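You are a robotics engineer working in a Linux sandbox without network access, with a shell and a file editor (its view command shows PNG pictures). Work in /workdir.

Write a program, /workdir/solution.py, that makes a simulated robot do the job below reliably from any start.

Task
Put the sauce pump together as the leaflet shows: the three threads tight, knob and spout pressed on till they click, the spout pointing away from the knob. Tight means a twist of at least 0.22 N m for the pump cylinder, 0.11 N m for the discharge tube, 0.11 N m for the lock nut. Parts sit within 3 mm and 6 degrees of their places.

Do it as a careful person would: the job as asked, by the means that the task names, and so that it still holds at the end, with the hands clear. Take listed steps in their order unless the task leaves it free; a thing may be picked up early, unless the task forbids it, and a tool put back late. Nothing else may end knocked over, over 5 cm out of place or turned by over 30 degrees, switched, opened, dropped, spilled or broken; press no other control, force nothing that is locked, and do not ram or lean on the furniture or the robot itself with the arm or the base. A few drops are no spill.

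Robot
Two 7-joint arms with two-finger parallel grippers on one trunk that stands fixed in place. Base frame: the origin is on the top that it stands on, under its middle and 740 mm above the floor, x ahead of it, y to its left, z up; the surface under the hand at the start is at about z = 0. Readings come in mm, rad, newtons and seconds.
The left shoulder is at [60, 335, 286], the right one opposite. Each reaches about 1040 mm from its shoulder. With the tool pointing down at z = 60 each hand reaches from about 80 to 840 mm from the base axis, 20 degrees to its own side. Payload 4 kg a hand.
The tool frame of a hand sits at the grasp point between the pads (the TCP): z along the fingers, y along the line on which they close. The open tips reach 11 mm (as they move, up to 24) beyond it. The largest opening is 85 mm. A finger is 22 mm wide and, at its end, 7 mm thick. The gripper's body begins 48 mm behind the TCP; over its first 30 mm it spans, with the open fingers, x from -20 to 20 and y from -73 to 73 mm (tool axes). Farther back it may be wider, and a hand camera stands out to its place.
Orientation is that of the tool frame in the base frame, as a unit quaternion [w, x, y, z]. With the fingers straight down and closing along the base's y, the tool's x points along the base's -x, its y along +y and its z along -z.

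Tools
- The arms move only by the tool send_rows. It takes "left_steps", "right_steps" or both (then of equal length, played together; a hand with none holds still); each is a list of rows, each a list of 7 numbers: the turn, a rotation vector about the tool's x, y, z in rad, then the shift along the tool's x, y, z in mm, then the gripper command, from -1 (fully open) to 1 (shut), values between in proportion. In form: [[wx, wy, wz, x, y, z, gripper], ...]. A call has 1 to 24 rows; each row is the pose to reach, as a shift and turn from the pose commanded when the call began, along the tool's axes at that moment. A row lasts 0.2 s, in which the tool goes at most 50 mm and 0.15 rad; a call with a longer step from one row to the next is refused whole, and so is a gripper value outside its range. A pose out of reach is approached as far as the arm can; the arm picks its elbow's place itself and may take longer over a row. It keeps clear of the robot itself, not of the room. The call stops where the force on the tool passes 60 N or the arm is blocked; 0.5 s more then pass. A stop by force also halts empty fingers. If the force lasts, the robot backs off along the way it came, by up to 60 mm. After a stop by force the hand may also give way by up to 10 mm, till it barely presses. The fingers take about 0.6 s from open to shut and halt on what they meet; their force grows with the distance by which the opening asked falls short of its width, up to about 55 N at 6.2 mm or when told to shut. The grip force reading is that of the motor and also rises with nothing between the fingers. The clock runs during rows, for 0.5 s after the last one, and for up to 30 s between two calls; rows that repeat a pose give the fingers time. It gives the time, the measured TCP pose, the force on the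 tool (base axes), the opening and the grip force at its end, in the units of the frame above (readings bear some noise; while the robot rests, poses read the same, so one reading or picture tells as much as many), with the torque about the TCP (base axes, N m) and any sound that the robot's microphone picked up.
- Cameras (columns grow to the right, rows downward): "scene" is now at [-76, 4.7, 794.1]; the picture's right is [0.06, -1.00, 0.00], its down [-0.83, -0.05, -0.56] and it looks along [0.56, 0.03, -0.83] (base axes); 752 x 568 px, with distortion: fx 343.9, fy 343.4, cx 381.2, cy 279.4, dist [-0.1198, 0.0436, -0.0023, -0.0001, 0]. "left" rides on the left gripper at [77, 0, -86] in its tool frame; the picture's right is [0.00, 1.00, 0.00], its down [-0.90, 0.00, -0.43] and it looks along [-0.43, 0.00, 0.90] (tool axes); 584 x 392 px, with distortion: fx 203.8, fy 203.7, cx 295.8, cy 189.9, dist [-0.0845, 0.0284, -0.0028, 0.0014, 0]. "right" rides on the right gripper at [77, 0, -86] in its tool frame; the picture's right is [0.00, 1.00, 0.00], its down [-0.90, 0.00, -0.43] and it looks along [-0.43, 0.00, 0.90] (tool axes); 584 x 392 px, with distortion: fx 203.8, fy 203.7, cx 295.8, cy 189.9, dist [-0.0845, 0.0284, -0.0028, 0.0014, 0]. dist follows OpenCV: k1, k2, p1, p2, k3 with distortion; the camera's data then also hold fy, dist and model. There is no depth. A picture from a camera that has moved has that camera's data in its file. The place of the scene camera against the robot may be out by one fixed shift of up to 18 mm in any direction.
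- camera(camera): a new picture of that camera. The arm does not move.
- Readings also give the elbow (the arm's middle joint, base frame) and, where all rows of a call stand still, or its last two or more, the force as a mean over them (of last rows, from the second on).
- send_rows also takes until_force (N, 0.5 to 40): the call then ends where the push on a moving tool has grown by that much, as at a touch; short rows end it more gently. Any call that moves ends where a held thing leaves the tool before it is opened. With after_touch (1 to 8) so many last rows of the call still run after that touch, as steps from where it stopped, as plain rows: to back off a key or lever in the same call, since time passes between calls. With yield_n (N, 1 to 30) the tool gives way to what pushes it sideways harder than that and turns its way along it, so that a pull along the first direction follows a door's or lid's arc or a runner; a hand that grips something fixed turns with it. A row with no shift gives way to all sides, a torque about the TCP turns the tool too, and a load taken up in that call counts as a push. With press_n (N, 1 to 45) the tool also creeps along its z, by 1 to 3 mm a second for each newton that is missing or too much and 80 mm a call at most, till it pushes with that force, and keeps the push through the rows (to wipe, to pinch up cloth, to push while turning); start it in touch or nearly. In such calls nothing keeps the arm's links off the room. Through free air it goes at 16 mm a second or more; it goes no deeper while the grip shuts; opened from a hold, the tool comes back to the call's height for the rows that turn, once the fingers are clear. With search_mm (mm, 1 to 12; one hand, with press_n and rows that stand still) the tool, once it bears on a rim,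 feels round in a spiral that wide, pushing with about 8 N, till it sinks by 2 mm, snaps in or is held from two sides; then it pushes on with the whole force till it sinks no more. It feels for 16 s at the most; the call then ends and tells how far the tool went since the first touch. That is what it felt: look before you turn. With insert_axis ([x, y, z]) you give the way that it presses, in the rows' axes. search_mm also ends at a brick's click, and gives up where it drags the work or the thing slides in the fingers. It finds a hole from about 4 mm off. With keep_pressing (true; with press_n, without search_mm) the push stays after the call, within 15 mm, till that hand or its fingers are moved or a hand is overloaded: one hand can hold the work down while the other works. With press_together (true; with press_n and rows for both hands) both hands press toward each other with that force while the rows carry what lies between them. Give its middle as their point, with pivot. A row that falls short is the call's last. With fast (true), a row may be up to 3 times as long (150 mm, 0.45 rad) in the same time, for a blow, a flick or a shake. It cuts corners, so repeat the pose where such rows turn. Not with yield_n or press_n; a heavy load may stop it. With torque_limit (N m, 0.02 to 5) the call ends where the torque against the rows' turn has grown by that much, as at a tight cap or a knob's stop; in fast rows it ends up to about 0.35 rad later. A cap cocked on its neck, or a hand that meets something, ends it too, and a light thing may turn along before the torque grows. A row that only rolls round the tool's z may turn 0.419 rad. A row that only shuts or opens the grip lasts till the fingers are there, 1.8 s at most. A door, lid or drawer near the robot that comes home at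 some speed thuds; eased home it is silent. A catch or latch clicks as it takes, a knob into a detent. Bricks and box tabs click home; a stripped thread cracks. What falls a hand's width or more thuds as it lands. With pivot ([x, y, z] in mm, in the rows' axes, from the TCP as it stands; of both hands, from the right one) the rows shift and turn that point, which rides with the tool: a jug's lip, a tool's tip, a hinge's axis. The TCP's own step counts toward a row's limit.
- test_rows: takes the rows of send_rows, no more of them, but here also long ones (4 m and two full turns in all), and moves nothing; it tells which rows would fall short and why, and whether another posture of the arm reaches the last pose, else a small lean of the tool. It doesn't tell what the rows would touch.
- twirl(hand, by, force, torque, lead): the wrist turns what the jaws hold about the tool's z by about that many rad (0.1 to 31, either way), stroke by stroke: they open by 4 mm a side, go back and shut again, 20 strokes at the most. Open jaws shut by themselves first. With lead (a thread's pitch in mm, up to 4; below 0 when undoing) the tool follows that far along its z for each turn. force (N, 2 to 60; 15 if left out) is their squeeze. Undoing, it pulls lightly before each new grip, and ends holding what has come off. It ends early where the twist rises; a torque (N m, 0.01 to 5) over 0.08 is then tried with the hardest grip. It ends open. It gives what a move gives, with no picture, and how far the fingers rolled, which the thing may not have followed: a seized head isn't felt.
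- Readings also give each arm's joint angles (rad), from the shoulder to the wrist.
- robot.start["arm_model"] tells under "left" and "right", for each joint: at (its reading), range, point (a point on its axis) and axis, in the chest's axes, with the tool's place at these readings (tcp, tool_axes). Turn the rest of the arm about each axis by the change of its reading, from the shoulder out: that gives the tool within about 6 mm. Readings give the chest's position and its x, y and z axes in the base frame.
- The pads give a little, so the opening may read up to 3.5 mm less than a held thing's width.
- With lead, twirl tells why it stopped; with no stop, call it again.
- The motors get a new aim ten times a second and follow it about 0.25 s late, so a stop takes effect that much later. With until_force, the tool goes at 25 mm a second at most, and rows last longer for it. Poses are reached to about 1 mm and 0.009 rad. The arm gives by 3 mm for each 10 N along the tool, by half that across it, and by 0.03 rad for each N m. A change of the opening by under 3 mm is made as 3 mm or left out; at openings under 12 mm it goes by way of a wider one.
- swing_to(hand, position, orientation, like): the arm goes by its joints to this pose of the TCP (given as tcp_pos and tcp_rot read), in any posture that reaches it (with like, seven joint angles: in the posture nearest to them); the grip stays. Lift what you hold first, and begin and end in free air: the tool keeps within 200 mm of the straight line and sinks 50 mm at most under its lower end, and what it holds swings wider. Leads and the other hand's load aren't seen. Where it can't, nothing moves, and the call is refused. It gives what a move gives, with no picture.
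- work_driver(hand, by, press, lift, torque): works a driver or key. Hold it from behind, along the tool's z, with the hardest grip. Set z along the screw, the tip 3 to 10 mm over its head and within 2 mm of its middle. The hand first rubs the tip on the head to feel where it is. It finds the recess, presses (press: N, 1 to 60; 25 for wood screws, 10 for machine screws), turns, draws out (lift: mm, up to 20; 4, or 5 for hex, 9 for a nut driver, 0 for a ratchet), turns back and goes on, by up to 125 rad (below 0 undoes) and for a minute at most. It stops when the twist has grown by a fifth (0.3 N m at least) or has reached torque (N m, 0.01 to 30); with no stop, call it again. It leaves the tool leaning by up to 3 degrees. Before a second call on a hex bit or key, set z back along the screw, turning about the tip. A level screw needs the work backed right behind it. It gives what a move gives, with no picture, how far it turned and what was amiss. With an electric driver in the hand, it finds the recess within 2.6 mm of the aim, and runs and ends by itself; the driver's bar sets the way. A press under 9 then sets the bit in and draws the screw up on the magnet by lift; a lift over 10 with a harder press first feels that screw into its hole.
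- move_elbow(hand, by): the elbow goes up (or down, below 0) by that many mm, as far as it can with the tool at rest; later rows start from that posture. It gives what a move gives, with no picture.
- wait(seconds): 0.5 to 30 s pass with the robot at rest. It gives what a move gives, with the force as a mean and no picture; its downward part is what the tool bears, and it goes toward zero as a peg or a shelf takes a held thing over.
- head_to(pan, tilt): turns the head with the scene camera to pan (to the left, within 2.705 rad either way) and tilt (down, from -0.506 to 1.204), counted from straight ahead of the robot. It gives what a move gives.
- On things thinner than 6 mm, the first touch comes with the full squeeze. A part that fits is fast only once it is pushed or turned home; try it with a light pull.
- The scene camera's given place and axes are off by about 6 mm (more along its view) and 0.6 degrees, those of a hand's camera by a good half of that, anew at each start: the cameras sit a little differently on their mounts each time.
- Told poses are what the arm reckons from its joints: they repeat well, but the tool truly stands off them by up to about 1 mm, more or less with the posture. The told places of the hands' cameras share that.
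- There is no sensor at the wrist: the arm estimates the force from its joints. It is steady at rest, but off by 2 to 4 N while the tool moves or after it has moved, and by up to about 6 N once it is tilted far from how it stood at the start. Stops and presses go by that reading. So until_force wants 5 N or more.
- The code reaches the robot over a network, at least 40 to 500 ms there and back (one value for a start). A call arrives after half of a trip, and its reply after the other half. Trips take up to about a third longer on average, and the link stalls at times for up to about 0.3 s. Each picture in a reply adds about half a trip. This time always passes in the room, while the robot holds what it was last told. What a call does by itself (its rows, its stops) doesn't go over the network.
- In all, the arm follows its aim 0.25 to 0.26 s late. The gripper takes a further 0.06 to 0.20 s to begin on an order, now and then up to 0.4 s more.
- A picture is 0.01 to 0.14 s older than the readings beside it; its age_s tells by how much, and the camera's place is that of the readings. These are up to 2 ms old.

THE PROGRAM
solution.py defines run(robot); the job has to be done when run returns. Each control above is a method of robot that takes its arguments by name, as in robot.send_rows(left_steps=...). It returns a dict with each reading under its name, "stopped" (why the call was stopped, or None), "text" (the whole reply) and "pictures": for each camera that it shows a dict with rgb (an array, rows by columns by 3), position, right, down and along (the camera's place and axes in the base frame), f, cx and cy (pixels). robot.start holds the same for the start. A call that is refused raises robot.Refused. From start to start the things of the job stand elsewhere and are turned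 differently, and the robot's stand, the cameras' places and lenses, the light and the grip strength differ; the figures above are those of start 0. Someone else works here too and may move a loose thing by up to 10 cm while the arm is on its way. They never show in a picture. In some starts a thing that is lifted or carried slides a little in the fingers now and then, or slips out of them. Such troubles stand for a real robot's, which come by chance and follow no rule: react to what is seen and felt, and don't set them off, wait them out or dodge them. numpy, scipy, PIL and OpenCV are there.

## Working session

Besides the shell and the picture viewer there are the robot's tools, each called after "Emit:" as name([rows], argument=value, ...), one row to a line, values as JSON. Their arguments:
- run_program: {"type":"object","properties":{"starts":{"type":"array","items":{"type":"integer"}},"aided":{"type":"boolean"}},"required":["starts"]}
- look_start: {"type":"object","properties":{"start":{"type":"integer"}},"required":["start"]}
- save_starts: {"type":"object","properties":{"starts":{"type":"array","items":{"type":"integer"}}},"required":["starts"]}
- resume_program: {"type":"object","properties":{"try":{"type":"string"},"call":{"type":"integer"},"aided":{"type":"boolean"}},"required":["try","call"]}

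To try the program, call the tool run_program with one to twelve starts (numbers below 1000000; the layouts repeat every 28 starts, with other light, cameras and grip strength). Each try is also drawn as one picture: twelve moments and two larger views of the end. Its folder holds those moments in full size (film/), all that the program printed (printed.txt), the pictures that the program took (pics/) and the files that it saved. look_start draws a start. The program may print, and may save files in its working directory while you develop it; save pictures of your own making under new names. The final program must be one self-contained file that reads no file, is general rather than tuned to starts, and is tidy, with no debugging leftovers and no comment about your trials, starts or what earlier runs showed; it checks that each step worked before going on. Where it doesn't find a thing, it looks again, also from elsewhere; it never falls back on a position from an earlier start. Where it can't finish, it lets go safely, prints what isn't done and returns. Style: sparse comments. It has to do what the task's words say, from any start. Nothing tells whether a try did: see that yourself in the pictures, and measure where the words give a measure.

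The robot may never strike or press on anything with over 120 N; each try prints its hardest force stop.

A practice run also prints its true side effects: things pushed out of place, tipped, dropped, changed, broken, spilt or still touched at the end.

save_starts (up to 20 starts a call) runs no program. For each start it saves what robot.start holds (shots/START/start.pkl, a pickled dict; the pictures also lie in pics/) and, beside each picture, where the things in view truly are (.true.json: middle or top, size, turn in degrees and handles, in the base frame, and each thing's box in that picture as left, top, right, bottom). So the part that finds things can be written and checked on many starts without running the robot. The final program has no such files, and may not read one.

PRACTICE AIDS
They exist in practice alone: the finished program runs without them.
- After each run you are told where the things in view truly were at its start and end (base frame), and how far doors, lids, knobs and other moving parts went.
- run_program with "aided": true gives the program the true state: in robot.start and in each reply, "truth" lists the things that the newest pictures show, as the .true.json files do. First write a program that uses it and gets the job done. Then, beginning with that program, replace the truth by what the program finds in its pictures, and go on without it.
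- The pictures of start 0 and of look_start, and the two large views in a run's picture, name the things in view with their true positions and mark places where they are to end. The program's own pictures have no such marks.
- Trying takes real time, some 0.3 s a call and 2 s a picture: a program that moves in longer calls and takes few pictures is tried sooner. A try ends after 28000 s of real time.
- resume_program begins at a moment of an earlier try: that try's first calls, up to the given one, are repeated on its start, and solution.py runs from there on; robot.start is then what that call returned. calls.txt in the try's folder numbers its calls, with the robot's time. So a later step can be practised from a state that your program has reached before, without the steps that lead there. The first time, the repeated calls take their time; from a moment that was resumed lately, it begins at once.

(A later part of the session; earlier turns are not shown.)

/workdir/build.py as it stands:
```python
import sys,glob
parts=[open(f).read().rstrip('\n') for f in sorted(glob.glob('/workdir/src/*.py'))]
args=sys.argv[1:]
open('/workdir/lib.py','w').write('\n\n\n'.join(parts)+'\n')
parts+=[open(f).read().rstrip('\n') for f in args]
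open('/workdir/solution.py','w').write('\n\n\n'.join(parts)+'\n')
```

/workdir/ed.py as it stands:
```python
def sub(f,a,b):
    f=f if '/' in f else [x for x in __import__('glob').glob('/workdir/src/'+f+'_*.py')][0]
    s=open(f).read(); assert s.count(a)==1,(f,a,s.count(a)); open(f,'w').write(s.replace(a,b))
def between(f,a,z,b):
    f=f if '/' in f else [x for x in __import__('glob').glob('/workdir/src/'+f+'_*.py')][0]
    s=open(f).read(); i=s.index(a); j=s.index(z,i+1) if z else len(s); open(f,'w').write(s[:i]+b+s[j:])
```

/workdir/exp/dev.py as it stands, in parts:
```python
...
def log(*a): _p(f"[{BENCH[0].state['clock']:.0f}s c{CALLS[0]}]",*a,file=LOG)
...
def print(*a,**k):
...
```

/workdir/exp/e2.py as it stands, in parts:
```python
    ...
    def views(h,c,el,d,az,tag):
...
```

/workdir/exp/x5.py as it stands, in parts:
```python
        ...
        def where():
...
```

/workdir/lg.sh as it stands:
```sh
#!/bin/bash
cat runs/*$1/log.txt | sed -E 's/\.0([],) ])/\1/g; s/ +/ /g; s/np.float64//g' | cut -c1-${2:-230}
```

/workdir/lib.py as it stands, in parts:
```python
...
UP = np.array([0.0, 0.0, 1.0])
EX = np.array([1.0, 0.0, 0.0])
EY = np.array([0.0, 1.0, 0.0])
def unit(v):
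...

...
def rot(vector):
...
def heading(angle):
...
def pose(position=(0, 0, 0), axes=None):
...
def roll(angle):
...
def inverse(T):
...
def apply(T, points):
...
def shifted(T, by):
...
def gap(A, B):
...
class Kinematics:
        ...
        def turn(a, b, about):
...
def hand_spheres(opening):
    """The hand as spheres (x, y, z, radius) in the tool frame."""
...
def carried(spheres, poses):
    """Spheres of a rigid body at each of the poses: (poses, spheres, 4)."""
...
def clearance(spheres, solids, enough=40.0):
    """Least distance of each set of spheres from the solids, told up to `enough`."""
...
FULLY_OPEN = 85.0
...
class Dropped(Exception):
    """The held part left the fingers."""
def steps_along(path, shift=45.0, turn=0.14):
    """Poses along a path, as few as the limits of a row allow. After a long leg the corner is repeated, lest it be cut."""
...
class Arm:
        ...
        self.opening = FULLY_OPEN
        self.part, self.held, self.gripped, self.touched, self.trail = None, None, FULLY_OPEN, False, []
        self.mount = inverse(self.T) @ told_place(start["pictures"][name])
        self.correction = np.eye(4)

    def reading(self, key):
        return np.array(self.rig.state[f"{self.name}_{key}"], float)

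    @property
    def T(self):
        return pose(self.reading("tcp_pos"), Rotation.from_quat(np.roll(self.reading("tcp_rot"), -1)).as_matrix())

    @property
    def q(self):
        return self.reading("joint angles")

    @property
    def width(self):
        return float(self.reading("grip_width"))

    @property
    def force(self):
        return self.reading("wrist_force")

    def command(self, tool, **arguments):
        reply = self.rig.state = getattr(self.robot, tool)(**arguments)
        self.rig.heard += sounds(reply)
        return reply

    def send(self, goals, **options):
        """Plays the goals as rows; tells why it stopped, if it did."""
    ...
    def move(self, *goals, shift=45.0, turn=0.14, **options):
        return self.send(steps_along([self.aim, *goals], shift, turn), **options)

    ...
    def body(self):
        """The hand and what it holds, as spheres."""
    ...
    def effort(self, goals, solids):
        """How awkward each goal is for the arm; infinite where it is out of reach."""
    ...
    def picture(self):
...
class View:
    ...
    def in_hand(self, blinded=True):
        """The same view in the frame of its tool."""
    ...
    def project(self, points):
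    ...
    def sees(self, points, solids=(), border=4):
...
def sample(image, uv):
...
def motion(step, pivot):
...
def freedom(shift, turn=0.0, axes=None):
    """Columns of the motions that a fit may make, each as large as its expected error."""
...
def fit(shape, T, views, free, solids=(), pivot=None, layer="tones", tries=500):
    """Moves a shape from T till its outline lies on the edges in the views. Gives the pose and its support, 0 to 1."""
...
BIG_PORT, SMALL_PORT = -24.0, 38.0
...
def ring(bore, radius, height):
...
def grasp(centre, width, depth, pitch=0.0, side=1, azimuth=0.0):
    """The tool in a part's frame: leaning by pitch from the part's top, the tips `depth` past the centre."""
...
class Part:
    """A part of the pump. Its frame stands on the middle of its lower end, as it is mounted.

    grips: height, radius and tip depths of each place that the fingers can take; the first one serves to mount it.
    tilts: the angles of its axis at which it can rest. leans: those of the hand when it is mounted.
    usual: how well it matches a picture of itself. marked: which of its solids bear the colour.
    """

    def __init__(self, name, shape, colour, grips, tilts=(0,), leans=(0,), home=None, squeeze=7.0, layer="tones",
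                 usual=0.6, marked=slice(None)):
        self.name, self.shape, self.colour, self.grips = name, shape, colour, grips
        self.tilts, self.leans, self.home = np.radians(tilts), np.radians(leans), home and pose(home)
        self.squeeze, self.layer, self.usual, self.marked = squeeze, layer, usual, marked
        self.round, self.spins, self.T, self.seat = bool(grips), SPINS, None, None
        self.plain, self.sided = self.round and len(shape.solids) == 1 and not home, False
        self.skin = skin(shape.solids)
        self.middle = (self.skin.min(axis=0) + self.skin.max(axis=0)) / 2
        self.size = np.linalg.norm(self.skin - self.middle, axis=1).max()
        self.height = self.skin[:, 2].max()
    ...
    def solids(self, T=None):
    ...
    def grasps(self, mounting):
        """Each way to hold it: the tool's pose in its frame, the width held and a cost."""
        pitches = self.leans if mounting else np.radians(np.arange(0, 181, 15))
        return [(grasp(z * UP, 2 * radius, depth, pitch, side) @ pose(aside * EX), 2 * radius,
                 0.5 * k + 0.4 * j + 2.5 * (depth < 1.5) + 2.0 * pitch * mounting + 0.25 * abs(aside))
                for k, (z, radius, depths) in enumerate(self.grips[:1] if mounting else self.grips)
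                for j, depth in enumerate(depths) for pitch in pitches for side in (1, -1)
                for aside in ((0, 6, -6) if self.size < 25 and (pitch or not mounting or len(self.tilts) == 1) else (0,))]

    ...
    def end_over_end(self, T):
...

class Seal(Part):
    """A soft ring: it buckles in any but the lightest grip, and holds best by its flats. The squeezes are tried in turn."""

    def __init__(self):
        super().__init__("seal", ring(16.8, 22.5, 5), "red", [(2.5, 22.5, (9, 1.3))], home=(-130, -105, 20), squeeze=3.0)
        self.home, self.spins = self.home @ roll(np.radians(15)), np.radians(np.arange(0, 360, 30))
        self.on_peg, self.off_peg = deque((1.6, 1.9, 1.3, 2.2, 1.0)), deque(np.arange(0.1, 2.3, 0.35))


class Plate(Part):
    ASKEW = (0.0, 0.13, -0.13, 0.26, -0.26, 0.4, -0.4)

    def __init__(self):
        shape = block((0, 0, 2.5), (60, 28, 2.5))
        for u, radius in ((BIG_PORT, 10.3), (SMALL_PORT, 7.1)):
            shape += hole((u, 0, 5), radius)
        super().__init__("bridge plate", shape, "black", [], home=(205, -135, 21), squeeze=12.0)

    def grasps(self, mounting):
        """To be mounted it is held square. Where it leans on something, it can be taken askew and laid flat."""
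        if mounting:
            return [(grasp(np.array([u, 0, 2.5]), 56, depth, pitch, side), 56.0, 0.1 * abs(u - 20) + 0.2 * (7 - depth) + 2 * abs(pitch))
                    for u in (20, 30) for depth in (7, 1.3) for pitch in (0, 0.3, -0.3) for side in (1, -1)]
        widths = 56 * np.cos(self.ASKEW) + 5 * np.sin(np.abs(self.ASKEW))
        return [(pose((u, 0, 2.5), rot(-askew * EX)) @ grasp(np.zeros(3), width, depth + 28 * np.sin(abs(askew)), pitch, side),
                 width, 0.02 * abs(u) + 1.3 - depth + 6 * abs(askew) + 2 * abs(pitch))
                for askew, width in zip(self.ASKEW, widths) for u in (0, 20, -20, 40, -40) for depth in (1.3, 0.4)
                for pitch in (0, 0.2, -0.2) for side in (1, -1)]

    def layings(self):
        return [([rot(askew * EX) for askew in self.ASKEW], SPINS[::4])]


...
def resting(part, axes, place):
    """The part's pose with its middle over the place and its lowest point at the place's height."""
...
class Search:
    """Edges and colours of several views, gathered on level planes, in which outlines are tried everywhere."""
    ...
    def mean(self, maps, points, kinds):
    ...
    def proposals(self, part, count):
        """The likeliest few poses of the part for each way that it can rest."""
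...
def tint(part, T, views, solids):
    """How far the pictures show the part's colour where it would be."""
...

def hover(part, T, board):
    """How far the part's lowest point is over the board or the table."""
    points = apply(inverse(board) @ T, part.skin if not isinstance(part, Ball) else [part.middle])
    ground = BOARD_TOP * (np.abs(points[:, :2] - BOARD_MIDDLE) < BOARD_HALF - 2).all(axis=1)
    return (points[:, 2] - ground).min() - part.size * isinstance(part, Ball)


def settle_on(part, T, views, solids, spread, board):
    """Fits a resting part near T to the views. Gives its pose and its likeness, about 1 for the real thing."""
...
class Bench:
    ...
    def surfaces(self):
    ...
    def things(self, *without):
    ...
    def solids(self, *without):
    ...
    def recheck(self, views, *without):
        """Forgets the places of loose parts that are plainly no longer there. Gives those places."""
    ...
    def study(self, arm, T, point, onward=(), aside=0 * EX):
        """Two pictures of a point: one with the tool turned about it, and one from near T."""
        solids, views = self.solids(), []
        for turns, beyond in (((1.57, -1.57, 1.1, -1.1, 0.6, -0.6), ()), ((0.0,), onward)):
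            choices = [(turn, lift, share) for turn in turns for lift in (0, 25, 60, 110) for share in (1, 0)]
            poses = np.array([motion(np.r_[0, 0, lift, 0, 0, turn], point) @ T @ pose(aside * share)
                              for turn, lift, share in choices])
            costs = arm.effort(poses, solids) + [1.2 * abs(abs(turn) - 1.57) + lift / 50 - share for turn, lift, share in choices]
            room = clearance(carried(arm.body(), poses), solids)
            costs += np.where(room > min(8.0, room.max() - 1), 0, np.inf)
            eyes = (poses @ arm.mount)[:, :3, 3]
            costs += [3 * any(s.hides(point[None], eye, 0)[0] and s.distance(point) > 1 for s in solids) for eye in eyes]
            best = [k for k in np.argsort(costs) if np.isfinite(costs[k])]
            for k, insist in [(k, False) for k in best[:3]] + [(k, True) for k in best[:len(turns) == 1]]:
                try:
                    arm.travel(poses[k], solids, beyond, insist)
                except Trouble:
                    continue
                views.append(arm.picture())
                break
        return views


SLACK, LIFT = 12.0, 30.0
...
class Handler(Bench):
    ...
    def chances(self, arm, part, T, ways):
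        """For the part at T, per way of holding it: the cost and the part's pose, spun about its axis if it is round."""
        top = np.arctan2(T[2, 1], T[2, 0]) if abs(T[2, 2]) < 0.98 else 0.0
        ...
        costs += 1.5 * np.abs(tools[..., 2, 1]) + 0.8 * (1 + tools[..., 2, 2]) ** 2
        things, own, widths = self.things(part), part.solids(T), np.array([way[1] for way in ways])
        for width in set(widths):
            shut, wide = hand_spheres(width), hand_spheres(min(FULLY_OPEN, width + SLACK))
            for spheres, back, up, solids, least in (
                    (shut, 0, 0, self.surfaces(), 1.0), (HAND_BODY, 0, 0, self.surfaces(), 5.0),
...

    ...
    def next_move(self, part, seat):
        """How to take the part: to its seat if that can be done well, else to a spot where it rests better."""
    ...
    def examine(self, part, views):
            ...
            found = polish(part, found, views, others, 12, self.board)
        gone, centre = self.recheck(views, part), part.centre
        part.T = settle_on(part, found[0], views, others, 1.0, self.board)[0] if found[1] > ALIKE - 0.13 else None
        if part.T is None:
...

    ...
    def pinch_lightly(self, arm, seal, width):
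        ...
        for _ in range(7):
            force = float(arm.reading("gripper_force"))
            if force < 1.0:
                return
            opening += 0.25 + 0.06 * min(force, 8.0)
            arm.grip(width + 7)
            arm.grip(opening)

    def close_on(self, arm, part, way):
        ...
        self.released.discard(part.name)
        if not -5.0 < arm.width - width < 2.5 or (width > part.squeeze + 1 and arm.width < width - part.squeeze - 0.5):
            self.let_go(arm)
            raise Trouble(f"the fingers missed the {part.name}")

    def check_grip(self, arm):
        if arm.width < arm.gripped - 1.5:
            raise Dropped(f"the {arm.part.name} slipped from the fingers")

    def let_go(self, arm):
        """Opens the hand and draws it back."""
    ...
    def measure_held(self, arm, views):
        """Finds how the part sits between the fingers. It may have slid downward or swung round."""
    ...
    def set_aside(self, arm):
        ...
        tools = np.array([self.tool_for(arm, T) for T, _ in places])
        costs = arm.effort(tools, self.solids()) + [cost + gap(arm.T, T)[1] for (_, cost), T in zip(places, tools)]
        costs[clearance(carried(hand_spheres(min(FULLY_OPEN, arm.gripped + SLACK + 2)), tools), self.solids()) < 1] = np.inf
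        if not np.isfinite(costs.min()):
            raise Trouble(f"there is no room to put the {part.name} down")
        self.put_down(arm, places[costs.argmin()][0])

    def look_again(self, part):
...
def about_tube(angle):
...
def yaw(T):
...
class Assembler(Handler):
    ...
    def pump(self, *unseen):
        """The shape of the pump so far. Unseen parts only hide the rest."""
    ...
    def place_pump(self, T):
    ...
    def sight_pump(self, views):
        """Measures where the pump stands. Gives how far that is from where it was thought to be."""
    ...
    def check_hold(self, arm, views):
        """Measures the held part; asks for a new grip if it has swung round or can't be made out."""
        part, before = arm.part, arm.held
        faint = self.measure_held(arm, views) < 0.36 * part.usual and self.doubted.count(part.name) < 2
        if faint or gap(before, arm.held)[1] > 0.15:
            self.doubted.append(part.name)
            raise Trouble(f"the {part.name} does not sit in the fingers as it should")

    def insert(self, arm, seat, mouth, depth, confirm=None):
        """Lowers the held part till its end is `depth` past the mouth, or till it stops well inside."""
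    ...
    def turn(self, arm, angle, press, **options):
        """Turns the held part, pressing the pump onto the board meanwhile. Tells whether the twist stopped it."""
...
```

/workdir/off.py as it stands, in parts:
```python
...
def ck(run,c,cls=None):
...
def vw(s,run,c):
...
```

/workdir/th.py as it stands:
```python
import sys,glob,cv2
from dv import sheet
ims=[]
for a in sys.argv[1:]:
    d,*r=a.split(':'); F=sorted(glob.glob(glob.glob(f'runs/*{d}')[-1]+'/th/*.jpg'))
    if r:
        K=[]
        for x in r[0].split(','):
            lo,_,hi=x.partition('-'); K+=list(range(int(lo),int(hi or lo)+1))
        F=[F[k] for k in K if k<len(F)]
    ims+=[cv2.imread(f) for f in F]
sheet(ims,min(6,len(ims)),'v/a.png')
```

```bash
cd /workdir && cat > /tmp/e1.py <<'EOF'
from ed import *
sub('d','''        return self.send(steps_along([self.aim, *goals], shift, turn), **options)''',
'''        pace = self.part.pace if self.part else 1.0
        return self.send(steps_along([self.aim, *goals], min(shift, 45.0 * pace), min(turn, 0.14 * pace)), **options)''')
sub('g','''    usual: how well it matches a picture of itself. marked: which of its solids bear the colour.
    """

''','''    usual: how well it matches a picture of itself. marked: which of its solids bear the colour.
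    """

    pace = 0.5

''')
sub('g','''                for aside in ((0, 6, -6) if self.size < 25 and (pitch or not mounting or len(self.tilts) == 1) else (0,))]''',
'''                for aside in (0, 6, -6, 8.5, -8.5)[:1 if self.size > 25 else 5 if not mounting else
                                                   3 if pitch or len(self.tilts) == 1 else 1]]''')
between('g','class Seal(Part):','class Plate(Part):','''class Seal(Part):
    """A soft ring. To be mounted it is pinched across, very lightly and best by its flats; the squeezes are tried in turn.
    Where it leans on something, it is taken by its wall and laid flat."""

    pace, WALL = 0.25, 8.7

    def __init__(self):
        super().__init__("seal", ring(16.8, 22.5, 5), "red", [(2.5, 22.5, (9, 1.3))], (0, 40), home=(-130, -105, 20), squeeze=3.0)
        self.home, self.spins = self.home @ roll(np.radians(15)), np.radians(np.arange(0, 360, 30))
        self.on_peg, self.off_peg = deque((1.6, 1.9, 1.3, 2.2, 1.0)), deque(np.arange(0.1, 2.3, 0.35))

    def grasps(self, mounting):
        if mounting:
            return [(grasp(2.5 * UP, 45, depth) @ pose(aside * EX), 45.0, 2.9 * (depth < 9) + 0.25 * abs(aside))
                    for depth in (9, 1.3) for aside in (0, 6, -6)]
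        return [(grasp(np.array([0, 17.5 * side, 2.5]), self.WALL, depth, pitch), self.WALL, abs(pitch) + 0.3 * (4 - depth))
                for side in (1, -1) for depth in (4, 1.3) for pitch in (0, 0.25, -0.25, 0.5, -0.5)]


''')
sub('j','''        things, own, widths = self.things(part), part.solids(T), np.array([way[1] for way in ways])
''','''        things, own, widths = self.things(part), part.solids(T), np.array([way[1] for way in ways])
        if isinstance(part, Seal):
            own, costs[widths > part.WALL] = [], costs[widths > part.WALL] + np.inf * (T[2, 2] < 0.98) if T[2, 2] < 0.98 else 0
''')
EOF
grep -n "isinstance(part, Seal)\|Seal" src/*.py
```

```text
src/g_parts.py:99:class Seal(Part):
src/g_parts.py:186:        Seal(),
src/j_handling.py:153:        if isinstance(part, Seal) and self.measure_held(arm, [arm.picture()]) < 0.22:
src/j_handling.py:185:        if isinstance(part, Seal):
```

```bash
cd /workdir && export OMP_NUM_THREADS=1 OPENBLAS_NUM_THREADS=1 && python3 build.py && cat > /tmp/t1.py <<'EOF'
import sys; sys.path.insert(0,'/workdir')
from off import *
import re,os
for d in sorted(glob.glob('runs/05[289]_*')):
    run=d.split('/')[1]
    cks=sorted(int(f.split('_')[-1][:-4]) for f in glob.glob(d+'/ck_*.pkl'))
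    if not cks: continue
    s=ck(run,cks[0]); p=s.parts['seal']; out=[]
    for l in open(d+'/log.txt'):
        m=re.match(r'\[\d+s c(\d+)\] held seal ([\d.]+) .*end \[([^]]*)\]',l)
        if m and os.path.exists(f'{d}/vw/{m[1]}.pkl'):
            v=vw(s,run,int(m[1])).in_hand(); e=np.array(m[3].split(),float)
            T=pose(e,rot(EX*np.pi)); out.append(f'{m[2]}/{tint(p,T,[v],()):.2f}')
    print(run,*out)
EOF
python3 /tmp/t1.py
```

```text
052_start100 0.59/0.95
052_start108 0.12/0.00 0.03/0.00 0.11/0.00 0.02/0.00 0.26/0.00 0.02/0.00 0.40/0.16 0.11/0.00 0.08/0.00 0.07/0.00
052_start84 0.12/0.00 0.03/0.00 0.07/0.00 0.06/0.00 0.09/0.00 0.36/0.96
052_start85 0.61/0.96
052_start86 0.63/0.96
052_start87 0.57/0.96
052_start88 0.53/0.96
052_start89 0.12/0.00 0.04/0.00 0.49/0.95
052_start90 0.52/0.96
052_start91 0.55/0.95
052_start93 0.49/0.96
052_start94 0.48/0.96
058_start120 0.47/0.96 0.49/0.93
058_start136 0.60/0.93 0.61/0.96
059_start123 0.10/0.00 0.52/0.94 0.51/0.96
059_start124 0.52/0.90 0.29/0.00 0.13/0.16 0.18/0.12 0.14/0.11 0.15/0.16 0.13/0.14 0.14/0.16 0.16/0.12 0.18/0.24 0.18/0.18 0.18/0.17 0.17/0.24 0.18/0.29 0.15/0.12 0.14/0.08 0.15/0.16 0.18/0.19 0.16/0.23 0.30/0.22 0.43/0.00 0.17/0.08 0.72/0.56 0.67/0.51 0.12/0.16 0.54/0.89 0.54/0.88
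059_start125 0.45/0.93 0.12/0.00
059_start126 0.60/0.92 0.58/0.96
059_start127 0.50/0.84 0.10/0.00 0.06/0.00 0.08/0.02 0.11/0.04 0.15/0.14 0.11/0.05 0.51/0.80 0.49/0.83
059_start128 0.58/0.94 0.60/0.96
059_start129 0.52/0.95 0.52/0.96
059_start130 0.49/0.94 0.49/0.96
059_start131 0.51/0.91 0.52/0.93
059_start132 0.08/0.08 0.42/0.88 0.49/0.85
059_start133 0.51/0.86 0.52/0.96
059_start134 0.63/0.94 0.62/0.96
```

```bash
cd /workdir && cat > /tmp/e1.py <<'EOF'
from ed import *
sub('d','''        return self.send(steps_along([self.aim, *goals], shift, turn), **options)''',
'''        pace = self.part.pace if self.part else 1.0
        return self.send(steps_along([self.aim, *goals], min(shift, 45.0 * pace), min(turn, 0.14 * pace)), **options)''')
sub('d','''    @property
    def force(self):
        return self.reading("wrist_force")
''','''    @property
    def force(self):
        return self.reading("wrist_force")

    @property
    def squeeze(self):
        return float(self.reading("gripper_force"))

    @property
    def pinching(self):
        """Whether it holds the seal across, too lightly to be felt."""
        return isinstance(self.part, Seal) and self.gripped > 20
''')
sub('g','''    usual: how well it matches a picture of itself. marked: which of its solids bear the colour.
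    """

''','''    usual: how well it matches a picture of itself. marked: which of its solids bear the colour.
    """

    pace = 0.5

''')
sub('g','''        pitches = self.leans if mounting else np.radians(np.arange(0, 181, 15))
''','''        pitches = self.leans if mounting else np.radians(np.arange(0, 181, 15))
        asides = (0,) if self.size > 25 else (0, 6, -6) if mounting else (0, 6, -6, 8.5, -8.5)
''')
sub('g','''                for aside in ((0, 6, -6) if self.size < 25 and (pitch or not mounting or len(self.tilts) == 1) else (0,))]''',
'''                for aside in (asides if pitch or not mounting or len(self.tilts) == 1 else (0,))]''')
between('g','class Seal(Part):','class Plate(Part):','''class Seal(Part):
    """A soft ring. To be mounted it is pinched across, very lightly and best by its flats; the squeezes are tried in turn.
    Where it leans on something, it is taken by its wall and laid flat."""

    pace, WALL = 0.25, 8.7

    def __init__(self):
        super().__init__("seal", ring(16.8, 22.5, 5), "red", [(2.5, 22.5, (9, 1.3))], (0, 40), home=(-130, -105, 20), squeeze=3.0)
        self.home, self.spins = self.home @ roll(np.radians(15)), np.radians(np.arange(0, 360, 30))
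        self.on_peg, self.off_peg = deque((1.6, 1.9, 1.3, 2.2, 1.0)), deque(np.arange(0.1, 2.3, 0.35))

    def grasps(self, mounting):
        if mounting:
            return [(grip, width, cost if abs(self.T[2, 2]) > 0.98 else np.inf) for grip, width, cost in super().grasps(True)]
        return [(grasp(np.array([0, 17.5 * side, 2.5]), self.WALL, depth, pitch), self.WALL, abs(pitch) + 0.3 * (4 - depth))
                for side in (1, -1) for depth in (4, 1.3) for pitch in (0, 0.25, -0.25, 0.5, -0.5)]


''')
sub('j','''        things, own, widths = self.things(part), part.solids(T), np.array([way[1] for way in ways])
''','''        things, widths = self.things(part), np.array([way[1] for way in ways])
        own = [] if isinstance(part, Seal) else part.solids(T)
''')
sub('j','''        if isinstance(part, Seal) and self.measure_held(arm, [arm.picture()]) < 0.22:
            self.let_go(arm)
            part.T = before
        return arm.part is part

    def off_ground(self, tool, width):
        """The tool's pose, raised if the fingers would touch the board or the table."""
        return shifted(tool, UP * max(0.0, 1.2 - clearance(carried(hand_spheres(width), tool[None]), self.surfaces())[0]))
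''','''        if arm.pinching and not self.shows_held(arm, [arm.picture()]):
            self.let_go(arm)
            part.T = before
        return arm.part is part

    def shows_held(self, arm, views):
        self.measure_held(arm, views)
        return tint(arm.part, arm.held, [views[-1].in_hand()], ()) > 0.45

    def sunk(self, tools, width):
        """How far the tool must be raised at each pose for the hand to clear the board and the table."""
        return np.maximum(0.0, 1.2 - clearance(carried(hand_spheres(width), tools), self.surfaces()))

    def off_ground(self, tool, width):
        return shifted(tool, UP * self.sunk(tool[None], width)[0])
''')
sub('j','''            force = float(arm.reading("gripper_force"))
            if force < 1.0:
                return
            opening += 0.25 + 0.06 * min(force, 8.0)
''','''            if arm.squeeze < 1.0:
                return
            opening += 0.25 + 0.06 * min(arm.squeeze, 8.0)
''')
sub('j','''        if isinstance(part, Seal):
            self.pinch_lightly''','''        if isinstance(part, Seal) and width > part.WALL:
            self.pinch_lightly''')
sub('j','''        if not -5.0 < arm.width - width < 2.5 or (width > part.squeeze + 1 and arm.width < width - part.squeeze - 0.5):
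''','''        if not -5.0 < arm.width - width < 2.5 or (arm.squeeze < 5.0 and not arm.pinching):
''')
sub('j','''        if arm.width < arm.gripped - 1.5:
''','''        if arm.width < arm.gripped - 1.5 or (arm.squeeze < 2.5 and not arm.pinching):
''')
sub('j','''        costs = arm.effort(tools, self.solids()) + [cost + gap(arm.T, T)[1] for (_, cost), T in zip(places, tools)]
        costs[clearance(carried(hand_spheres(min(FULLY_OPEN, arm.gripped + SLACK + 2)), tools), self.solids()) < 1] = np.inf
''','''        costs = arm.effort(tools, self.solids()) + [cost + gap(arm.T, T)[1] for (_, cost), T in zip(places, tools)]
        opening = min(FULLY_OPEN, arm.gripped + SLACK + 2)
        fall = self.sunk(tools, opening)
        costs += np.where(fall < 8, fall, np.inf)
        costs[clearance(carried(hand_spheres(opening), tools), self.things()) < 1] = np.inf
''')
sub('k','''        part, before = arm.part, arm.held
        faint =''','''        part, before = arm.part, arm.held
        if arm.pinching and not self.shows_held(arm, views):
            raise Dropped(f"the {part.name} is no longer between the fingers")
        faint =''')
EOF
python3 /tmp/e1.py && python3 build.py && cat > /tmp/t2.py <<'EOF'
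import sys; sys.path.insert(0,'/workdir')
from off import *
import time
s=ck('059_start130',[c for c in sorted(int(f.split('_')[-1][:-4]) for f in glob.glob('runs/059_start130/ck_*.pkl')) if c<930][-1])
p=s.parts['guide bush']; seat=s.body.T@pose((-24,0,118.5))
for u,v,t in ((-132.8,58.7,180),(-132.8,58.7,176.7),(100,0,180),(-200,-100,180),(0,-80,180),(200,60,180),(-300,100,180),(330,0,180)):
    z=12 if abs(u)<290 else 0
    p.T=resting(p,rot(EY*np.radians(t)),apply(s.board,(u,v,z))); t0=time.time()
    try:
        (arm,way,T,end),final=s.next_move(p,seat); G=T@way[0]; E=end@way[0]
        print(u,v,t,arm.name,final,'tool tilt',np.degrees(np.arccos(-G[2,2])).round(),np.degrees(np.arccos(-E[2,2])).round(),'end tilt',np.degrees(np.arccos(end[2,2])).round(),'cost',round(way[2],1),round(time.time()-t0,1))
    except Trouble as e: print(u,v,t,e)
EOF
python3 /tmp/t2.py
```

```text
-132.8 58.7 180 right False tool tilt 60.0 30.0 end tilt 90.0 cost 2.5 44.0
-132.8 58.7 176.7 left False tool tilt 42.0 45.0 end tilt 90.0 cost 2.5 45.5
100 0 180 left False tool tilt 45.0 45.0 end tilt 90.0 cost 2.5 41.1
-200 -100 180 left False tool tilt 45.0 45.0 end tilt 90.0 cost 2.5 39.3
0 -80 180 left False tool tilt 45.0 45.0 end tilt 90.0 cost 2.5 41.8
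200 60 180 left False tool tilt 45.0 45.0 end tilt 90.0 cost 2.5 41.6
-300 100 180 right False tool tilt 60.0 30.0 end tilt 90.0 cost 2.1 41.7
330 0 180 left False tool tilt 60.0 30.0 end tilt 90.0 cost 2.1 47.4
```

```bash
cd /workdir && export OMP_NUM_THREADS=1 OPENBLAS_NUM_THREADS=1 && cat > /tmp/t3.py <<'EOF'
import sys; sys.path.insert(0,'/workdir')
from off import *
import re,os
def shade(T,views,others,p,z):
    pts=apply(T,[21.0*heading(a)+h*UP for a in np.arange(36)*np.pi/18 for h in (z-3,z,z+3)])
    vals=[]
    for v in views:
        seen=v.sees(pts,others+p.solids(T))
        if seen.any(): vals+=list(sample(v.tones,v.project(pts[seen])[None])[0,:,0])
    return np.array(vals)
for d in sorted(glob.glob('runs/05[289]_*')):
    run=d.split('/')[1]
    cks=sorted(int(f.split('_')[-1][:-4]) for f in glob.glob(d+'/ck_*.pkl'))
    if not cks or not os.path.exists(d+'/vw'): continue
    V=sorted(int(f.split('/')[-1][:-4]) for f in glob.glob(d+'/vw/*.pkl'))
    s=ck(run,cks[0]); p=s.parts['cylinder']; out=[]; T0=p.T
    for l in open(d+'/log.txt'):
        m=re.match(r'\[\d+s c(\d+)\] examine cylinder \S+ (\w+) \[([^]]*)\] t ([\d.]+) like ([\d.]+) th \[(.*)\]',l)
        if m and len(out)<6:
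            c=int(m[1]); n=len(m[6].split(',')); views=[vw(s,run,k) for k in [k for k in V if k<=c][-n:]]
            ctr=apply(s.board,np.array(m[3].split(),float)); t=np.radians(float(m[4])); others=s.things(p)
            best=None
            for a in ([0] if abs(np.cos(t))>.9 else np.arange(0,np.pi*2,np.pi/6)):
                R=rot(UP*a)@rot(EY*t); T=pose(ctr-R@p.middle,R)
                if abs(np.cos(t))<.9 and T0 is not None and abs(T0[2,2])<.5 and len(out)==0 and T[:3,2]@T0[:3,2]<.8: continue
                f=settle_on(p,T,views,others,3.,s.board)
                if best is None or f[1]>best[1]: best=f
            T=best[0]; a,b=shade(T,views,others,p,9),shade(T,views,others,p,75.6)
            g=settle_on(p,p.end_over_end(T),views,others,2.,s.board)
            out.append(f't{float(m[4]):.0f} L{best[1]:.2f}/{g[1]:.2f} d{np.median(b)-np.median(a):+.2f},{b.mean()-a.mean():+.2f} n{len(a)}/{len(b)}')
    print(run[-8:],' | '.join(out))
EOF
python3 /tmp/t3.py 2>&1 | grep -v Warn
```

```text
start100 t90 L0.91/0.71 d+0.23,+0.30 n115/123 | t90 L0.87/0.67 d+0.33,+0.39 n117/117 | t0 L0.80/0.64 d+0.29,+0.32 n108/112
start108 
_start84 t88 L0.75/0.45 d+0.24,+0.36 n117/120 | t90 L0.73/0.55 d+0.40,+0.35 n42/60 | t91 L0.59/0.46 d+0.35,+0.41 n114/120 | t91 L0.56/0.41 d+0.37,+0.42 n114/120 | t0 L0.67/0.48 d+0.20,+0.23 n110/114
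_start85 t90 L1.09/0.84 d+0.33,+0.32 n115/117 | t0 L0.84/0.65 d+0.28,+0.31 n112/115
_start86 t92 L0.90/0.56 d+0.33,+0.40 n117/123 | t90 L0.84/0.73 d+0.43,+0.48 n114/120 | t0 L0.84/0.62 d+0.29,+0.30 n109/113 | t0 L0.71/0.61 d+0.31,+0.35 n101/105 | t0 L0.77/0.67 d+0.27,+0.28 n111/114
_start87 t91 L0.95/0.68 d+0.44,+0.26 n60/60 | t90 L0.97/0.59 d+0.32,+0.37 n115/123 | t0 L0.81/0.61 d+0.27,+0.30 n111/114
_start88 t89 L0.95/0.76 d+0.18,+0.19 n111/115 | t89 L0.95/0.79 d+0.18,+0.17 n111/114 | t0 L0.73/0.63 d+0.24,+0.27 n108/112
_start89 t90 L0.80/0.62 d+0.45,+0.51 n114/120 | t90 L0.84/0.47 d+0.36,+0.39 n114/123 | t0 L0.79/0.60 d+0.22,+0.27 n108/112
_start90 t73 L0.79/0.61 d+0.24,+0.32 n112/118 | t0 L0.67/0.47 d+0.22,+0.25 n112/114 | t0 L0.66/0.47 d+0.22,+0.26 n112/114
_start91 t74 L1.00/0.79 d+0.53,+0.42 n57/105 | t0 L0.76/0.57 d+0.26,+0.28 n108/112
_start93 t89 L0.86/0.53 d+0.35,+0.39 n115/123 | t0 L0.79/0.60 d+0.24,+0.29 n112/114
_start94 t90 L0.82/0.69 d+0.42,+0.41 n57/63 | t0 L0.81/0.58 d+0.26,+0.30 n112/114
start120 t90 L0.91/0.70 d+0.32,+0.29 n111/115 | t0 L0.81/0.64 d+0.27,+0.29 n110/114
start136 t83 L0.92/0.67 d+0.20,+0.25 n108/119 | t0 L0.82/0.62 d+0.28,+0.30 n110/114
start123 t90 L0.87/0.64 d+0.29,+0.41 n117/123 | t0 L0.64/0.60 d+0.23,+0.29 n108/113
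start124 t90 L0.82/0.67 d+0.09,+0.21 n107/106 | t0 L0.85/0.63 d+0.30,+0.32 n112/114
start125 
start126 t90 L0.81/0.53 d+0.31,+0.40 n114/126 | t0 L0.82/0.61 d+0.25,+0.29 n110/113
start127 t90 L0.82/0.56 d+0.31,+0.35 n114/120 | t90 L0.75/0.62 d+0.17,+0.21 n108/106 | t90 L0.77/0.62 d+0.19,+0.23 n108/103 | t0 L0.72/0.50 d+0.25,+0.25 n108/112
start128 t92 L0.77/0.63 d+0.28,+0.36 n117/120 | t0 L0.83/0.61 d+0.26,+0.29 n108/112
start129 t89 L0.94/0.58 d+0.32,+0.35 n117/117 | t0 L0.78/0.59 d+0.26,+0.29 n112/114
start130 t87 L0.80/0.95 d-0.39,-0.44 n114/120 | t179 L0.67/0.62 d+0.25,+0.21 n109/114 | t170 L0.66/0.53 d+0.30,+0.26 n94/90 | t180 L0.63/0.56 d+0.21,+0.21 n103/108 | t180 L0.69/0.70 d+0.32,+0.26 n115/117 | t89 L0.85/0.64 d+0.31,+0.41 n117/123
start131 t90 L0.63/0.47 d+0.28,+0.40 n117/123 | t0 L0.77/0.60 d+0.20,+0.26 n108/113
start132 t88 L0.73/0.59 d+0.41,+0.49 n114/120 | t89 L0.31/0.28 d+0.33,+0.40 n114/123 | t0 L0.66/0.48 d+0.23,+0.22 n108/112
start133 t91 L0.89/0.69 d+0.36,+0.34 n57/60 | t91 L0.95/0.77 d+0.37,+0.40 n117/117 | t0 L0.75/0.57 d+0.26,+0.29 n111/114 | t176 L0.71/0.66 d-0.07,-0.13 n97/96 | t91 L0.94/0.68 d+0.41,+0.47 n117/120 | t0 L0.57/0.57 d-0.12,-0.08 n112/114
start134 t88 L0.79/0.59 d+0.35,+0.42 n114/120 | t89 L0.42/0.54 d-0.06,-0.07 n114/113 | t92 L0.64/0.53 d+0.10,+0.09 n60/63 | t88 L0.41/0.39 d-0.05,-0.06 n117/111 | t88 L0.56/0.30 d+0.13,+0.12 n79/112 | t63 L0.56/0.43 d-0.00,-0.00 n109/60
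```

```bash
cd /workdir && export OMP_NUM_THREADS=1 OPENBLAS_NUM_THREADS=1 && cat > /tmp/e2.py <<'EOF'
from ed import *
sub('h','''def hover(part, T, board):''','''def band_contrast(cylinder, T, views, solids):
    """How much darker the cylinder looks where its knurled band should be than at its other end."""
    shades = ([], [])
    for view in views:
        x, y, _ = apply(inverse(T), view.eye)
        patch = np.array([20.5 * heading(np.arctan2(y, x) + a) + z * UP for a in np.linspace(-0.9, 0.9, 9) for z in (-3, 0, 3)])
        for shade, height in zip(shades, (9.0, cylinder.height - 9.0)):
            points = apply(T, patch + height * UP)
            shade += list(sample(view.tones, view.project(points)[None])[0, view.sees(points, solids), 0])
    return np.mean(shades[1]) - np.mean(shades[0]) if min(map(len, shades)) > 10 else 0.0


def hover(part, T, board):''')
sub('j','''        gone, centre = self.recheck(views, part), part.centre
''','''        if part.name == "cylinder" and band_contrast(part, found[0], views, others) < -0.03:
            found = settle_on(part, part.end_over_end(found[0]), views, others, 3.0, self.board)[0], found[1]
        gone, centre = self.recheck(views, part), part.centre
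''')
sub('i','''        solids, views = self.solids(), []
        for turns, beyond in (((1.57, -1.57, 1.1, -1.1, 0.6, -0.6), ()), ((0.0,), onward)):
''','''        solids, views = self.solids(), []
        overhead = not arm.part and unit((T @ arm.mount)[:3, 3] - point)[2] > 0.96
        slanted = motion(np.r_[0, 0, 0, np.cross(T[:3, 2], -UP) * overhead], point) @ T
        for start, turns, beyond in ((slanted, (1.57, -1.57, 1.1, -1.1, 0.6, -0.6), ()), (T, (0.0,), onward)):
''')
sub('i','''point) @ T @ pose(aside * share)''','''point) @ start @ pose(aside * share)''')
sub('i','''"""Two pictures of a point: one with the tool turned about it, and one from near T."""''','''"""Two pictures of a point: one with the tool turned about it, never from straight above, and one from near T."""''')
EOF
python3 /tmp/e2.py && python3 build.py && sed -i "s/out.append(f't{float(m\[4\]):.0f} L.*/out.append(f't{float(m[4]):.0f} {band_contrast(p,T,views,others):+.2f}\/{band_contrast(p,g[0],views,others):+.2f}')/" /tmp/t3.py && python3 /tmp/t3.py 2>&1 | grep -v Warn
```

```text
start100 t90 +0.41/-0.41 | t90 +0.48/-0.48 | t0 +0.34/-0.32
start108 
_start84 t88 +0.55/-0.54 | t90 +0.64/-0.64 | t91 +0.54/-0.55 | t91 +0.53/-0.55 | t0 +0.21/-0.21
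_start85 t90 +0.45/-0.44 | t0 +0.32/-0.30
_start86 t92 +0.57/-0.56 | t90 +0.65/-0.64 | t0 +0.32/-0.31 | t0 +0.30/-0.30 | t0 +0.32/-0.31
_start87 t91 +0.47/-0.47 | t90 +0.55/-0.54 | t0 +0.35/-0.35
_start88 t89 +0.38/-0.39 | t89 +0.37/-0.39 | t0 +0.30/-0.31
_start89 t90 +0.60/-0.61 | t90 +0.52/-0.50 | t0 +0.26/-0.24
_start90 t73 +0.39/-0.38 | t0 +0.25/-0.24 | t0 +0.25/-0.25
_start91 t74 +0.37/-0.34 | t0 +0.31/-0.30
_start93 t89 +0.52/-0.51 | t0 +0.30/-0.28
_start94 t90 +0.55/-0.54 | t0 +0.30/-0.29
start120 t90 +0.39/-0.38 | t0 +0.33/-0.32
start136 t83 +0.38/-0.32 | t0 +0.32/-0.30
start123 t90 +0.56/-0.54 | t0 +0.29/-0.28
start124 t90 +0.28/-0.27 | t0 +0.32/-0.30
start125 
start126 t90 +0.61/-0.59 | t0 +0.31/-0.31
start127 t90 +0.50/-0.50 | t90 +0.24/-0.24 | t90 +0.24/-0.24 | t0 +0.27/-0.26
start128 t92 +0.47/-0.46 | t0 +0.31/-0.29
start129 t89 +0.50/-0.50 | t0 +0.28/-0.27
start130 t87 -0.54/+0.52 | t179 +0.29/-0.27 | t170 +0.35/-0.32 | t180 +0.30/-0.30 | t180 +0.34/-0.33 | t89 +0.53/-0.53
start131 t90 +0.57/-0.57 | t0 +0.26/-0.24
start132 t88 +0.65/-0.61 | t89 +0.52/-0.53 | t0 +0.21/-0.21
start133 t91 +0.43/-0.41 | t91 +0.55/-0.55 | t0 +0.33/-0.32 | t176 -0.06/+0.25 | t91 +0.59/-0.59 | t0 -0.22/+0.22
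start134 t88 +0.57/-0.56 | t89 -0.07/+0.07 | t92 +0.14/-0.14 | t88 -0.09/+0.09 | t88 +0.14/-0.16 | t63 +0.02/-0.02
```

```bash
cd /workdir && cat > /tmp/e3.py <<'EOF'
from ed import *
sub('j','''        if part.name == "cylinder" and band_contrast(part, found[0], views, others) < -0.03:
            found = settle_on(part, part.end_over_end(found[0]), views, others, 3.0, self.board)[0], found[1]
''','''        if part.name == "cylinder":
            flipped = settle_on(part, part.end_over_end(found[0]), views, others, 3.0, self.board)[0]
            if band_contrast(part, flipped, views, others) > band_contrast(part, found[0], views, others) + 0.06:
                found = flipped, found[1]
''')
EOF
python3 /tmp/e3.py; ./lg.sh 059_start123 150 | awk '/checkpoint discharge tube/{f=1} f' | grep -E "pump|PRINT|checkpoint|inspect" | head -30; echo; for d in runs/05[89]*; do grep -E "\] pump |checkpoint" $d/log.txt | sed -E 's/.*sup ([0-9.]+) moved ([0-9.]+).*/\1/; s/.*checkpoint (.....).*/|\1/' | tr '\n' ' ' | sed 's/0\././g' | cut -c1-420; echo; done | head -14
```

```text
[972s c549] === checkpoint discharge tube
[997s c562] pump 0.3s sup 0.67 moved 1.1 [-0.9 -1.7] -1.9 [77, 78]
[1020s c576] pump 0.3s sup 0.65 moved 0.2 [-1. -1.9] -1.8 [81, 82]
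[1020s c576] inspect plunger like 1.34 d [ 0.5 -0.2 -0.2] rot [-0.2 -0. 0. ] [83, 84] True
[1020s c576] === checkpoint plunger
[1045s c589] pump 0.3s sup 0.61 moved 9.8 [1.1 7.7] -16 [87, 88]
[1052s c593] pump 0.3s sup 0.52 moved 9.3 [ 4.7 16.2] -29.9 [89, 90]
[1059s c597] pump 0.3s sup 0.53 moved 8.2 [ 9.7 22.8] -43 [91, 92]
[1059s c597] ! insert the pump's place is uncertain
[1059s c597] PRINT bridge plate: the pump's place is uncertain
[1064s c598] PRINT bridge plate: the bridge plate slipped from the fingers
[1100s c620] pump 1.4s sup 0.22 moved 4.7 [ 7.6 18.6] -34.4 [95, 96]
[1156s c661] pump 1.7s sup 0.23 moved 1.2 [ 6.6 18.1] -32.8 [99, 100]
[1156s c661] inspect bridge plate like 0.75 d [ 1. 0.6 -2.4] rot [-0.4 -1.8 -2.8] [101, 102] True
[1163s c665] pump 1.8s sup 0.24 moved 1.3 [ 7.8 18.6] -33.2 [103, 104]
[1163s c665] inspect bridge plate like 0.73 d [-0.2 -0.5 -2.1] rot [-1. -1.5 -2.6] [105, 106] True
[1171s c669] pump 1.8s sup 0.23 moved 0.7 [ 7.3 18.1] -32.5 [107, 108]
[1171s c669] inspect bridge plate like 0.73 d [ 0.1 0.8 -2. ] rot [-0.5 -1.4 -0.9] [109, 110] True
[1191s c681] pump 1.8s sup 0.24 moved 0.9 [ 7.8 18.8] -34.5 [111, 112]
[1191s c681] inspect bridge plate like 0.72 d [ 0.1 -0.9 -1.6] rot [-0.6 -1.6 -1.3] [113, 114] True
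[1199s c685] pump 1.9s sup 0.23 moved 0.2 [ 7.9 18.9] -34.1 [115, 116]
[1199s c685] inspect bridge plate like 0.73 d [-0.1 -0.2 -1.9] rot [-0.8 -1.6 -0.4] [117, 118] True
[1218s c695] pump 1.9s sup 0.23 moved 0.8 [ 8.6 19.3] -35.3 [119, 120]
[1218s c695] inspect bridge plate like 0.75 d [-0.4 -1.2 -2.6] rot [-0.7 -2.1 -1.4] [121, 122] True
[1218s c695] === checkpoint bridge plate
[1245s c708] pump 1.7s sup 0.23 moved 2 [ 8.1 21.2] -38 [125, 126]
[1525s c920] pump 1.7s sup 0.22 moved 9.7 [16.7 25.8] -51.8 [129, 130]
[1525s c920] inspect lock nut like 0.85 d [ 0. -0.2 0.4] rot [-0.4 -0.1 0. ] [131, 132] True
[1536s c924] pump 1.9s sup 0.57 moved 30.6 [ 2. -1.] -4.9 [133, 134]
[1536s c924] inspect bridge plate like 0.36 d [-2. -0. -1.6] rot [0.3 0.2 2.6] [135, 136] False

|beari .52 .52 |white .52 .55 |blue  .51 .53 [341s c177] === checkpoint seal .57 .40 |cylin .57 .49 |disch .65 .59 |plung .60 .51 .49 |bridg .45 .46 .59 |lock  .67 .50 |guide .60 .51 |first .63 .51 |secon .63 .57 |sprin .56 .52 |washe .64 .51 .50 [1784s c1092] === checkpoint knob .43 .44 .42 |spout 

|beari .50 .52 |white .53 .50 |blue  .53 .52 [344s c137] === checkpoint seal .61 .44 |cylin .55 .57 |disch .69 .67 |plung .61 .55 .56 |bridg .50 .46 .51 |lock  .59 .48 |guide .71 .53 |first .66 .54 |secon .62 .51 |sprin .53 .47 |washe .67 .51 [2069s c1113] === checkpoint knob .43 .37 .43 |spout 

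|beari .45 .49 |white .47 .44 .48 .50 |blue  .48 .46 [498s c231] === checkpoint seal .52 .40 |cylin .61 .55 |disch .67 .65 |plung .61 .52 .53 .22 .23 .24 .23 .24 .23 .23 |bridg .23 .22 .57 |lock  .59 .48 |guide .50 .40 |first .51 .41 |secon .54 .54 |sprin .46 .45 |washe .44 .41 .40 [2969s c1579] === checkpoint knob .35 .37 .33 |spout 

|beari .41 .55 .53 |white .51 .51 |blue  .51 .52 .50 .45 [1598s c765] === checkpoint seal .57 .41 |cylin .62 .54 |disch .63 .63 |plung .59 .53 .53 |bridg .49 .49 .56 |lock  .52 .54 |guide .64 .53 |first .58 .52 |secon .62 .57 |sprin .56 .51 |washe .63 .43 [2994s c1584] === checkpoint knob .46 .38 .43 |spout 

|beari .44 .46 |white .43 .46 |blue  .49 

|beari .48 .51 |white .51 .49 |blue  .53 .51 [321s c139] === checkpoint seal .64 .44 |cylin .60 .55 |disch .68 .64 |plung .67 .52 .52 .54 .51 |bridg .51 .48 .58 |lock  .59 .52 |guide .70 .49 |first .65 .47 |secon .66 .56 |sprin .60 .53 |washe .63 .50 .50 [1881s c1124] === checkpoint knob .43 .33 .39 |spout 

|beari .43 .45 |white .45 .43 |blue  .45 .46 .46 [597s c266] === checkpoint seal .54 .39 |cylin .54 .53 |disch .59 .62 |plung .59 .49 .47 |bridg .41 .42 .50 |lock  .53 .48 |guide .61 .46 |first .51 .47 |secon .55 .50 |sprin .49 .47 |washe .53 .37 .37 [2281s c1165] === checkpoint knob .38 .37 .35 |spout 
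```

```bash
cd /workdir && export OMP_NUM_THREADS=1 OPENBLAS_NUM_THREADS=1 && cat > /tmp/e4.py <<'EOF'
from ed import *
between('k','    def sight_pump(self, views):','    def hover(self','''    def sight_pump(self, views):
        """Measures where the pump stands. Gives how far that is from where it was thought to be; infinite if it is unclear."""
        shape, before, clutter = self.pump(), self.body.T, self.clutter()

        def best(starts):
            T, _ = max((fit(shape, T, views, freedom((4, 4, 0), (0, 0, 0.05)), clutter, tries=200) for T in starts),
                       key=lambda f: f[1])
            return fit(shape, T, views, freedom((1, 1, 0), (0, 0, 0.01)), clutter)

        def turned(T, turns=(-0.1, -0.25, 0.12)):
            return [T @ motion(np.r_[0, 0, 0, 0, 0, turn], u * EX) for turn in turns for u in (BIG_PORT, SMALL_PORT)]

        def elsewhere():
            middle = apply(inverse(self.board), before[:3, 3])[:2]
            finds = Search(views, self.board, self.fixtures + clutter, middle - 130, middle + 130).proposals(self.body, 3)
            far, _ = best([before] + [F @ roll(turn) for F in finds for turn in (0, np.pi)])
            return [far] + turned(far)

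        T, support = best([before])
        near = (0.4, 0.08) if any(arm.part for arm in self.arms.values()) else (1.0, 0.02)  # a held part hides much
        for doubt, margin, starts in ((*near, lambda: turned(before)), (0.48, 0.08, elsewhere),
                                      (0.33, 0.08, lambda: turned(before, (-0.7, -0.55, -0.4, 0.3, 0.45, 0.6)))):
            rival = best(starts()) if support < doubt else (T, support)
            if rival[1] > max(support + margin, 0.3):
                T, support = rival
        if self.plate.seat is not None:  # it may have swung about the tube
            fits = [fit(self.pump(self.plate), T @ about_tube(turn), views, freedom((1.5, 1.5, 0), (0, 0, 0.02)), clutter)
                    for turn in (0.0, 0.08, 0.16, 0.25)]
            T, support = fits[np.argmax([support - 0.015 * k for k, (_, support) in enumerate(fits)])]
        self.place_pump(T)
        self.support = support
        return gap(before, T)[0] if support > 0.27 else np.inf

''')
EOF
python3 /tmp/e4.py; python3 build.py; cat > /tmp/t4.py <<'EOF'
import sys; sys.path.insert(0,'/workdir')
from off import *
import re,os,time
def show(s,r): return f"sup {s.support:.2f} r {r:.1f} {apply(inverse(s.board),s.body.T[:3,3])[:2].round(1)} {np.degrees(yaw(inverse(s.board)@s.body.T)):.1f}"
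run='059_start123'
V=sorted(int(f.split('/')[-1][:-4]) for f in glob.glob(f'runs/{run}/vw/*.pkl'))
for c,held,plate in ((589,1,0),(593,1,0),(597,1,0),(620,1,0),(661,0,0),(665,0,1)):
  for du,dv,dy in ((0,0,0),(8,19,-33),(3,-4,10),(0,12,-18),(50,30,40)):
    s=ck(run,576); s.plate.T=None
    if plate: s.plate.seat=pose((0,0,116))
    views=[vw(s,run,k) for k in [k for k in V if k<=c][-2:]]
    if held: s.arms['left'].part=s.plate
    s.place_pump(s.body.T@pose((du,dv,0),rot(UP*np.radians(dy)))); t=time.time()
    r=s.sight_pump(views); print(c,(du,dv,dy),show(s,r),round(time.time()-t,1))
EOF
python3 /tmp/t4.py; python3 th.py 059_start123:87-92,95,96
```

```text
589 (0, 0, 0) sup 0.58 r 0.3 [-1.  -2.2] -1.4 0.1
589 (8, 19, -33) sup 0.61 r 2.2 [ 6.1 18.5] -34.1 0.1
589 (3, -4, 10) sup 0.57 r 4.3 [-0.6 -2.4] -0.5 0.1
589 (0, 12, -18) sup 0.61 r 2.5 [ 1.9 10. ] -19.5 0.1
589 (50, 30, 40) sup 0.16 r inf [56.4 24.4] 39.7 2.2
593 (0, 0, 0) sup 0.61 r 0.3 [-1.1 -2.2] -1.2 0.1
593 (8, 19, -33) sup 0.57 r 2.5 [ 6.5 19.1] -35.2 0.1
593 (3, -4, 10) sup 0.48 r 2.4 [-0.3 -5. ] 3.5 0.1
593 (0, 12, -18) sup 0.48 r 2.4 [1.4 8.7] -17.6 0.1
593 (50, 30, 40) sup 0.14 r inf [56.2 21.5] 36.6 2.2
597 (0, 0, 0) sup 0.60 r 0.8 [-1.8 -2.2] -1.5 0.1
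597 (8, 19, -33) sup 0.47 r 3.6 [ 4.2 15.6] -29.6 1.3
597 (3, -4, 10) sup 0.60 r 5.3 [-1.8 -2.2] -1.5 1.2
597 (0, 12, -18) sup 0.43 r 3.9 [ 2.8 12. ] -23.5 1.2
597 (50, 30, 40) sup 0.13 r inf [55.2 26.8] 38.3 2.2
620 (0, 0, 0) sup 0.60 r 2.5 [0.5 0.1] -4.1 0.1
620 (8, 19, -33) sup 0.60 r 18.2 [0.5 0. ] -4.2 2.2
620 (3, -4, 10) sup 0.60 r 6.2 [0.5 0.1] -4.1 0.4
620 (0, 12, -18) sup 0.53 r 12.9 [ 0.  -2.8] -11.1 0.4
620 (50, 30, 40) sup 0.05 r inf [47.1 23.8] 39.4 2.3
661 (0, 0, 0) sup 0.32 r 2.4 [ 0.9 -0.3] -2.9 2.6
661 (8, 19, -33) sup 0.31 r 18.4 [ 0.9 -0.3] -2.9 2.5
661 (3, -4, 10) sup 0.32 r 5.8 [ 0.9 -0.3] -2.8 2.4
661 (0, 12, -18) sup 0.31 r 10.5 [ 0.9 -0.3] -2.8 2.3
661 (50, 30, 40) sup 0.32 r 55.9 [ 0.9 -0.3] -2.9 2.3
665 (0, 0, 0) sup 0.34 r 1.5 [ 0.  -0.8] -2.8 2.3
665 (8, 19, -33) sup 0.25 r inf [ 7.8 18.5] -33.2 2.3
665 (3, -4, 10) sup 0.25 r inf [ 0.5 -6.2] 4.4 2.2
665 (0, 12, -18) sup 0.19 r inf [-5.2  9.8] -21.2 2.2
665 (50, 30, 40) sup 0.16 r inf [59.6 22.5] 44.5 2.4
```

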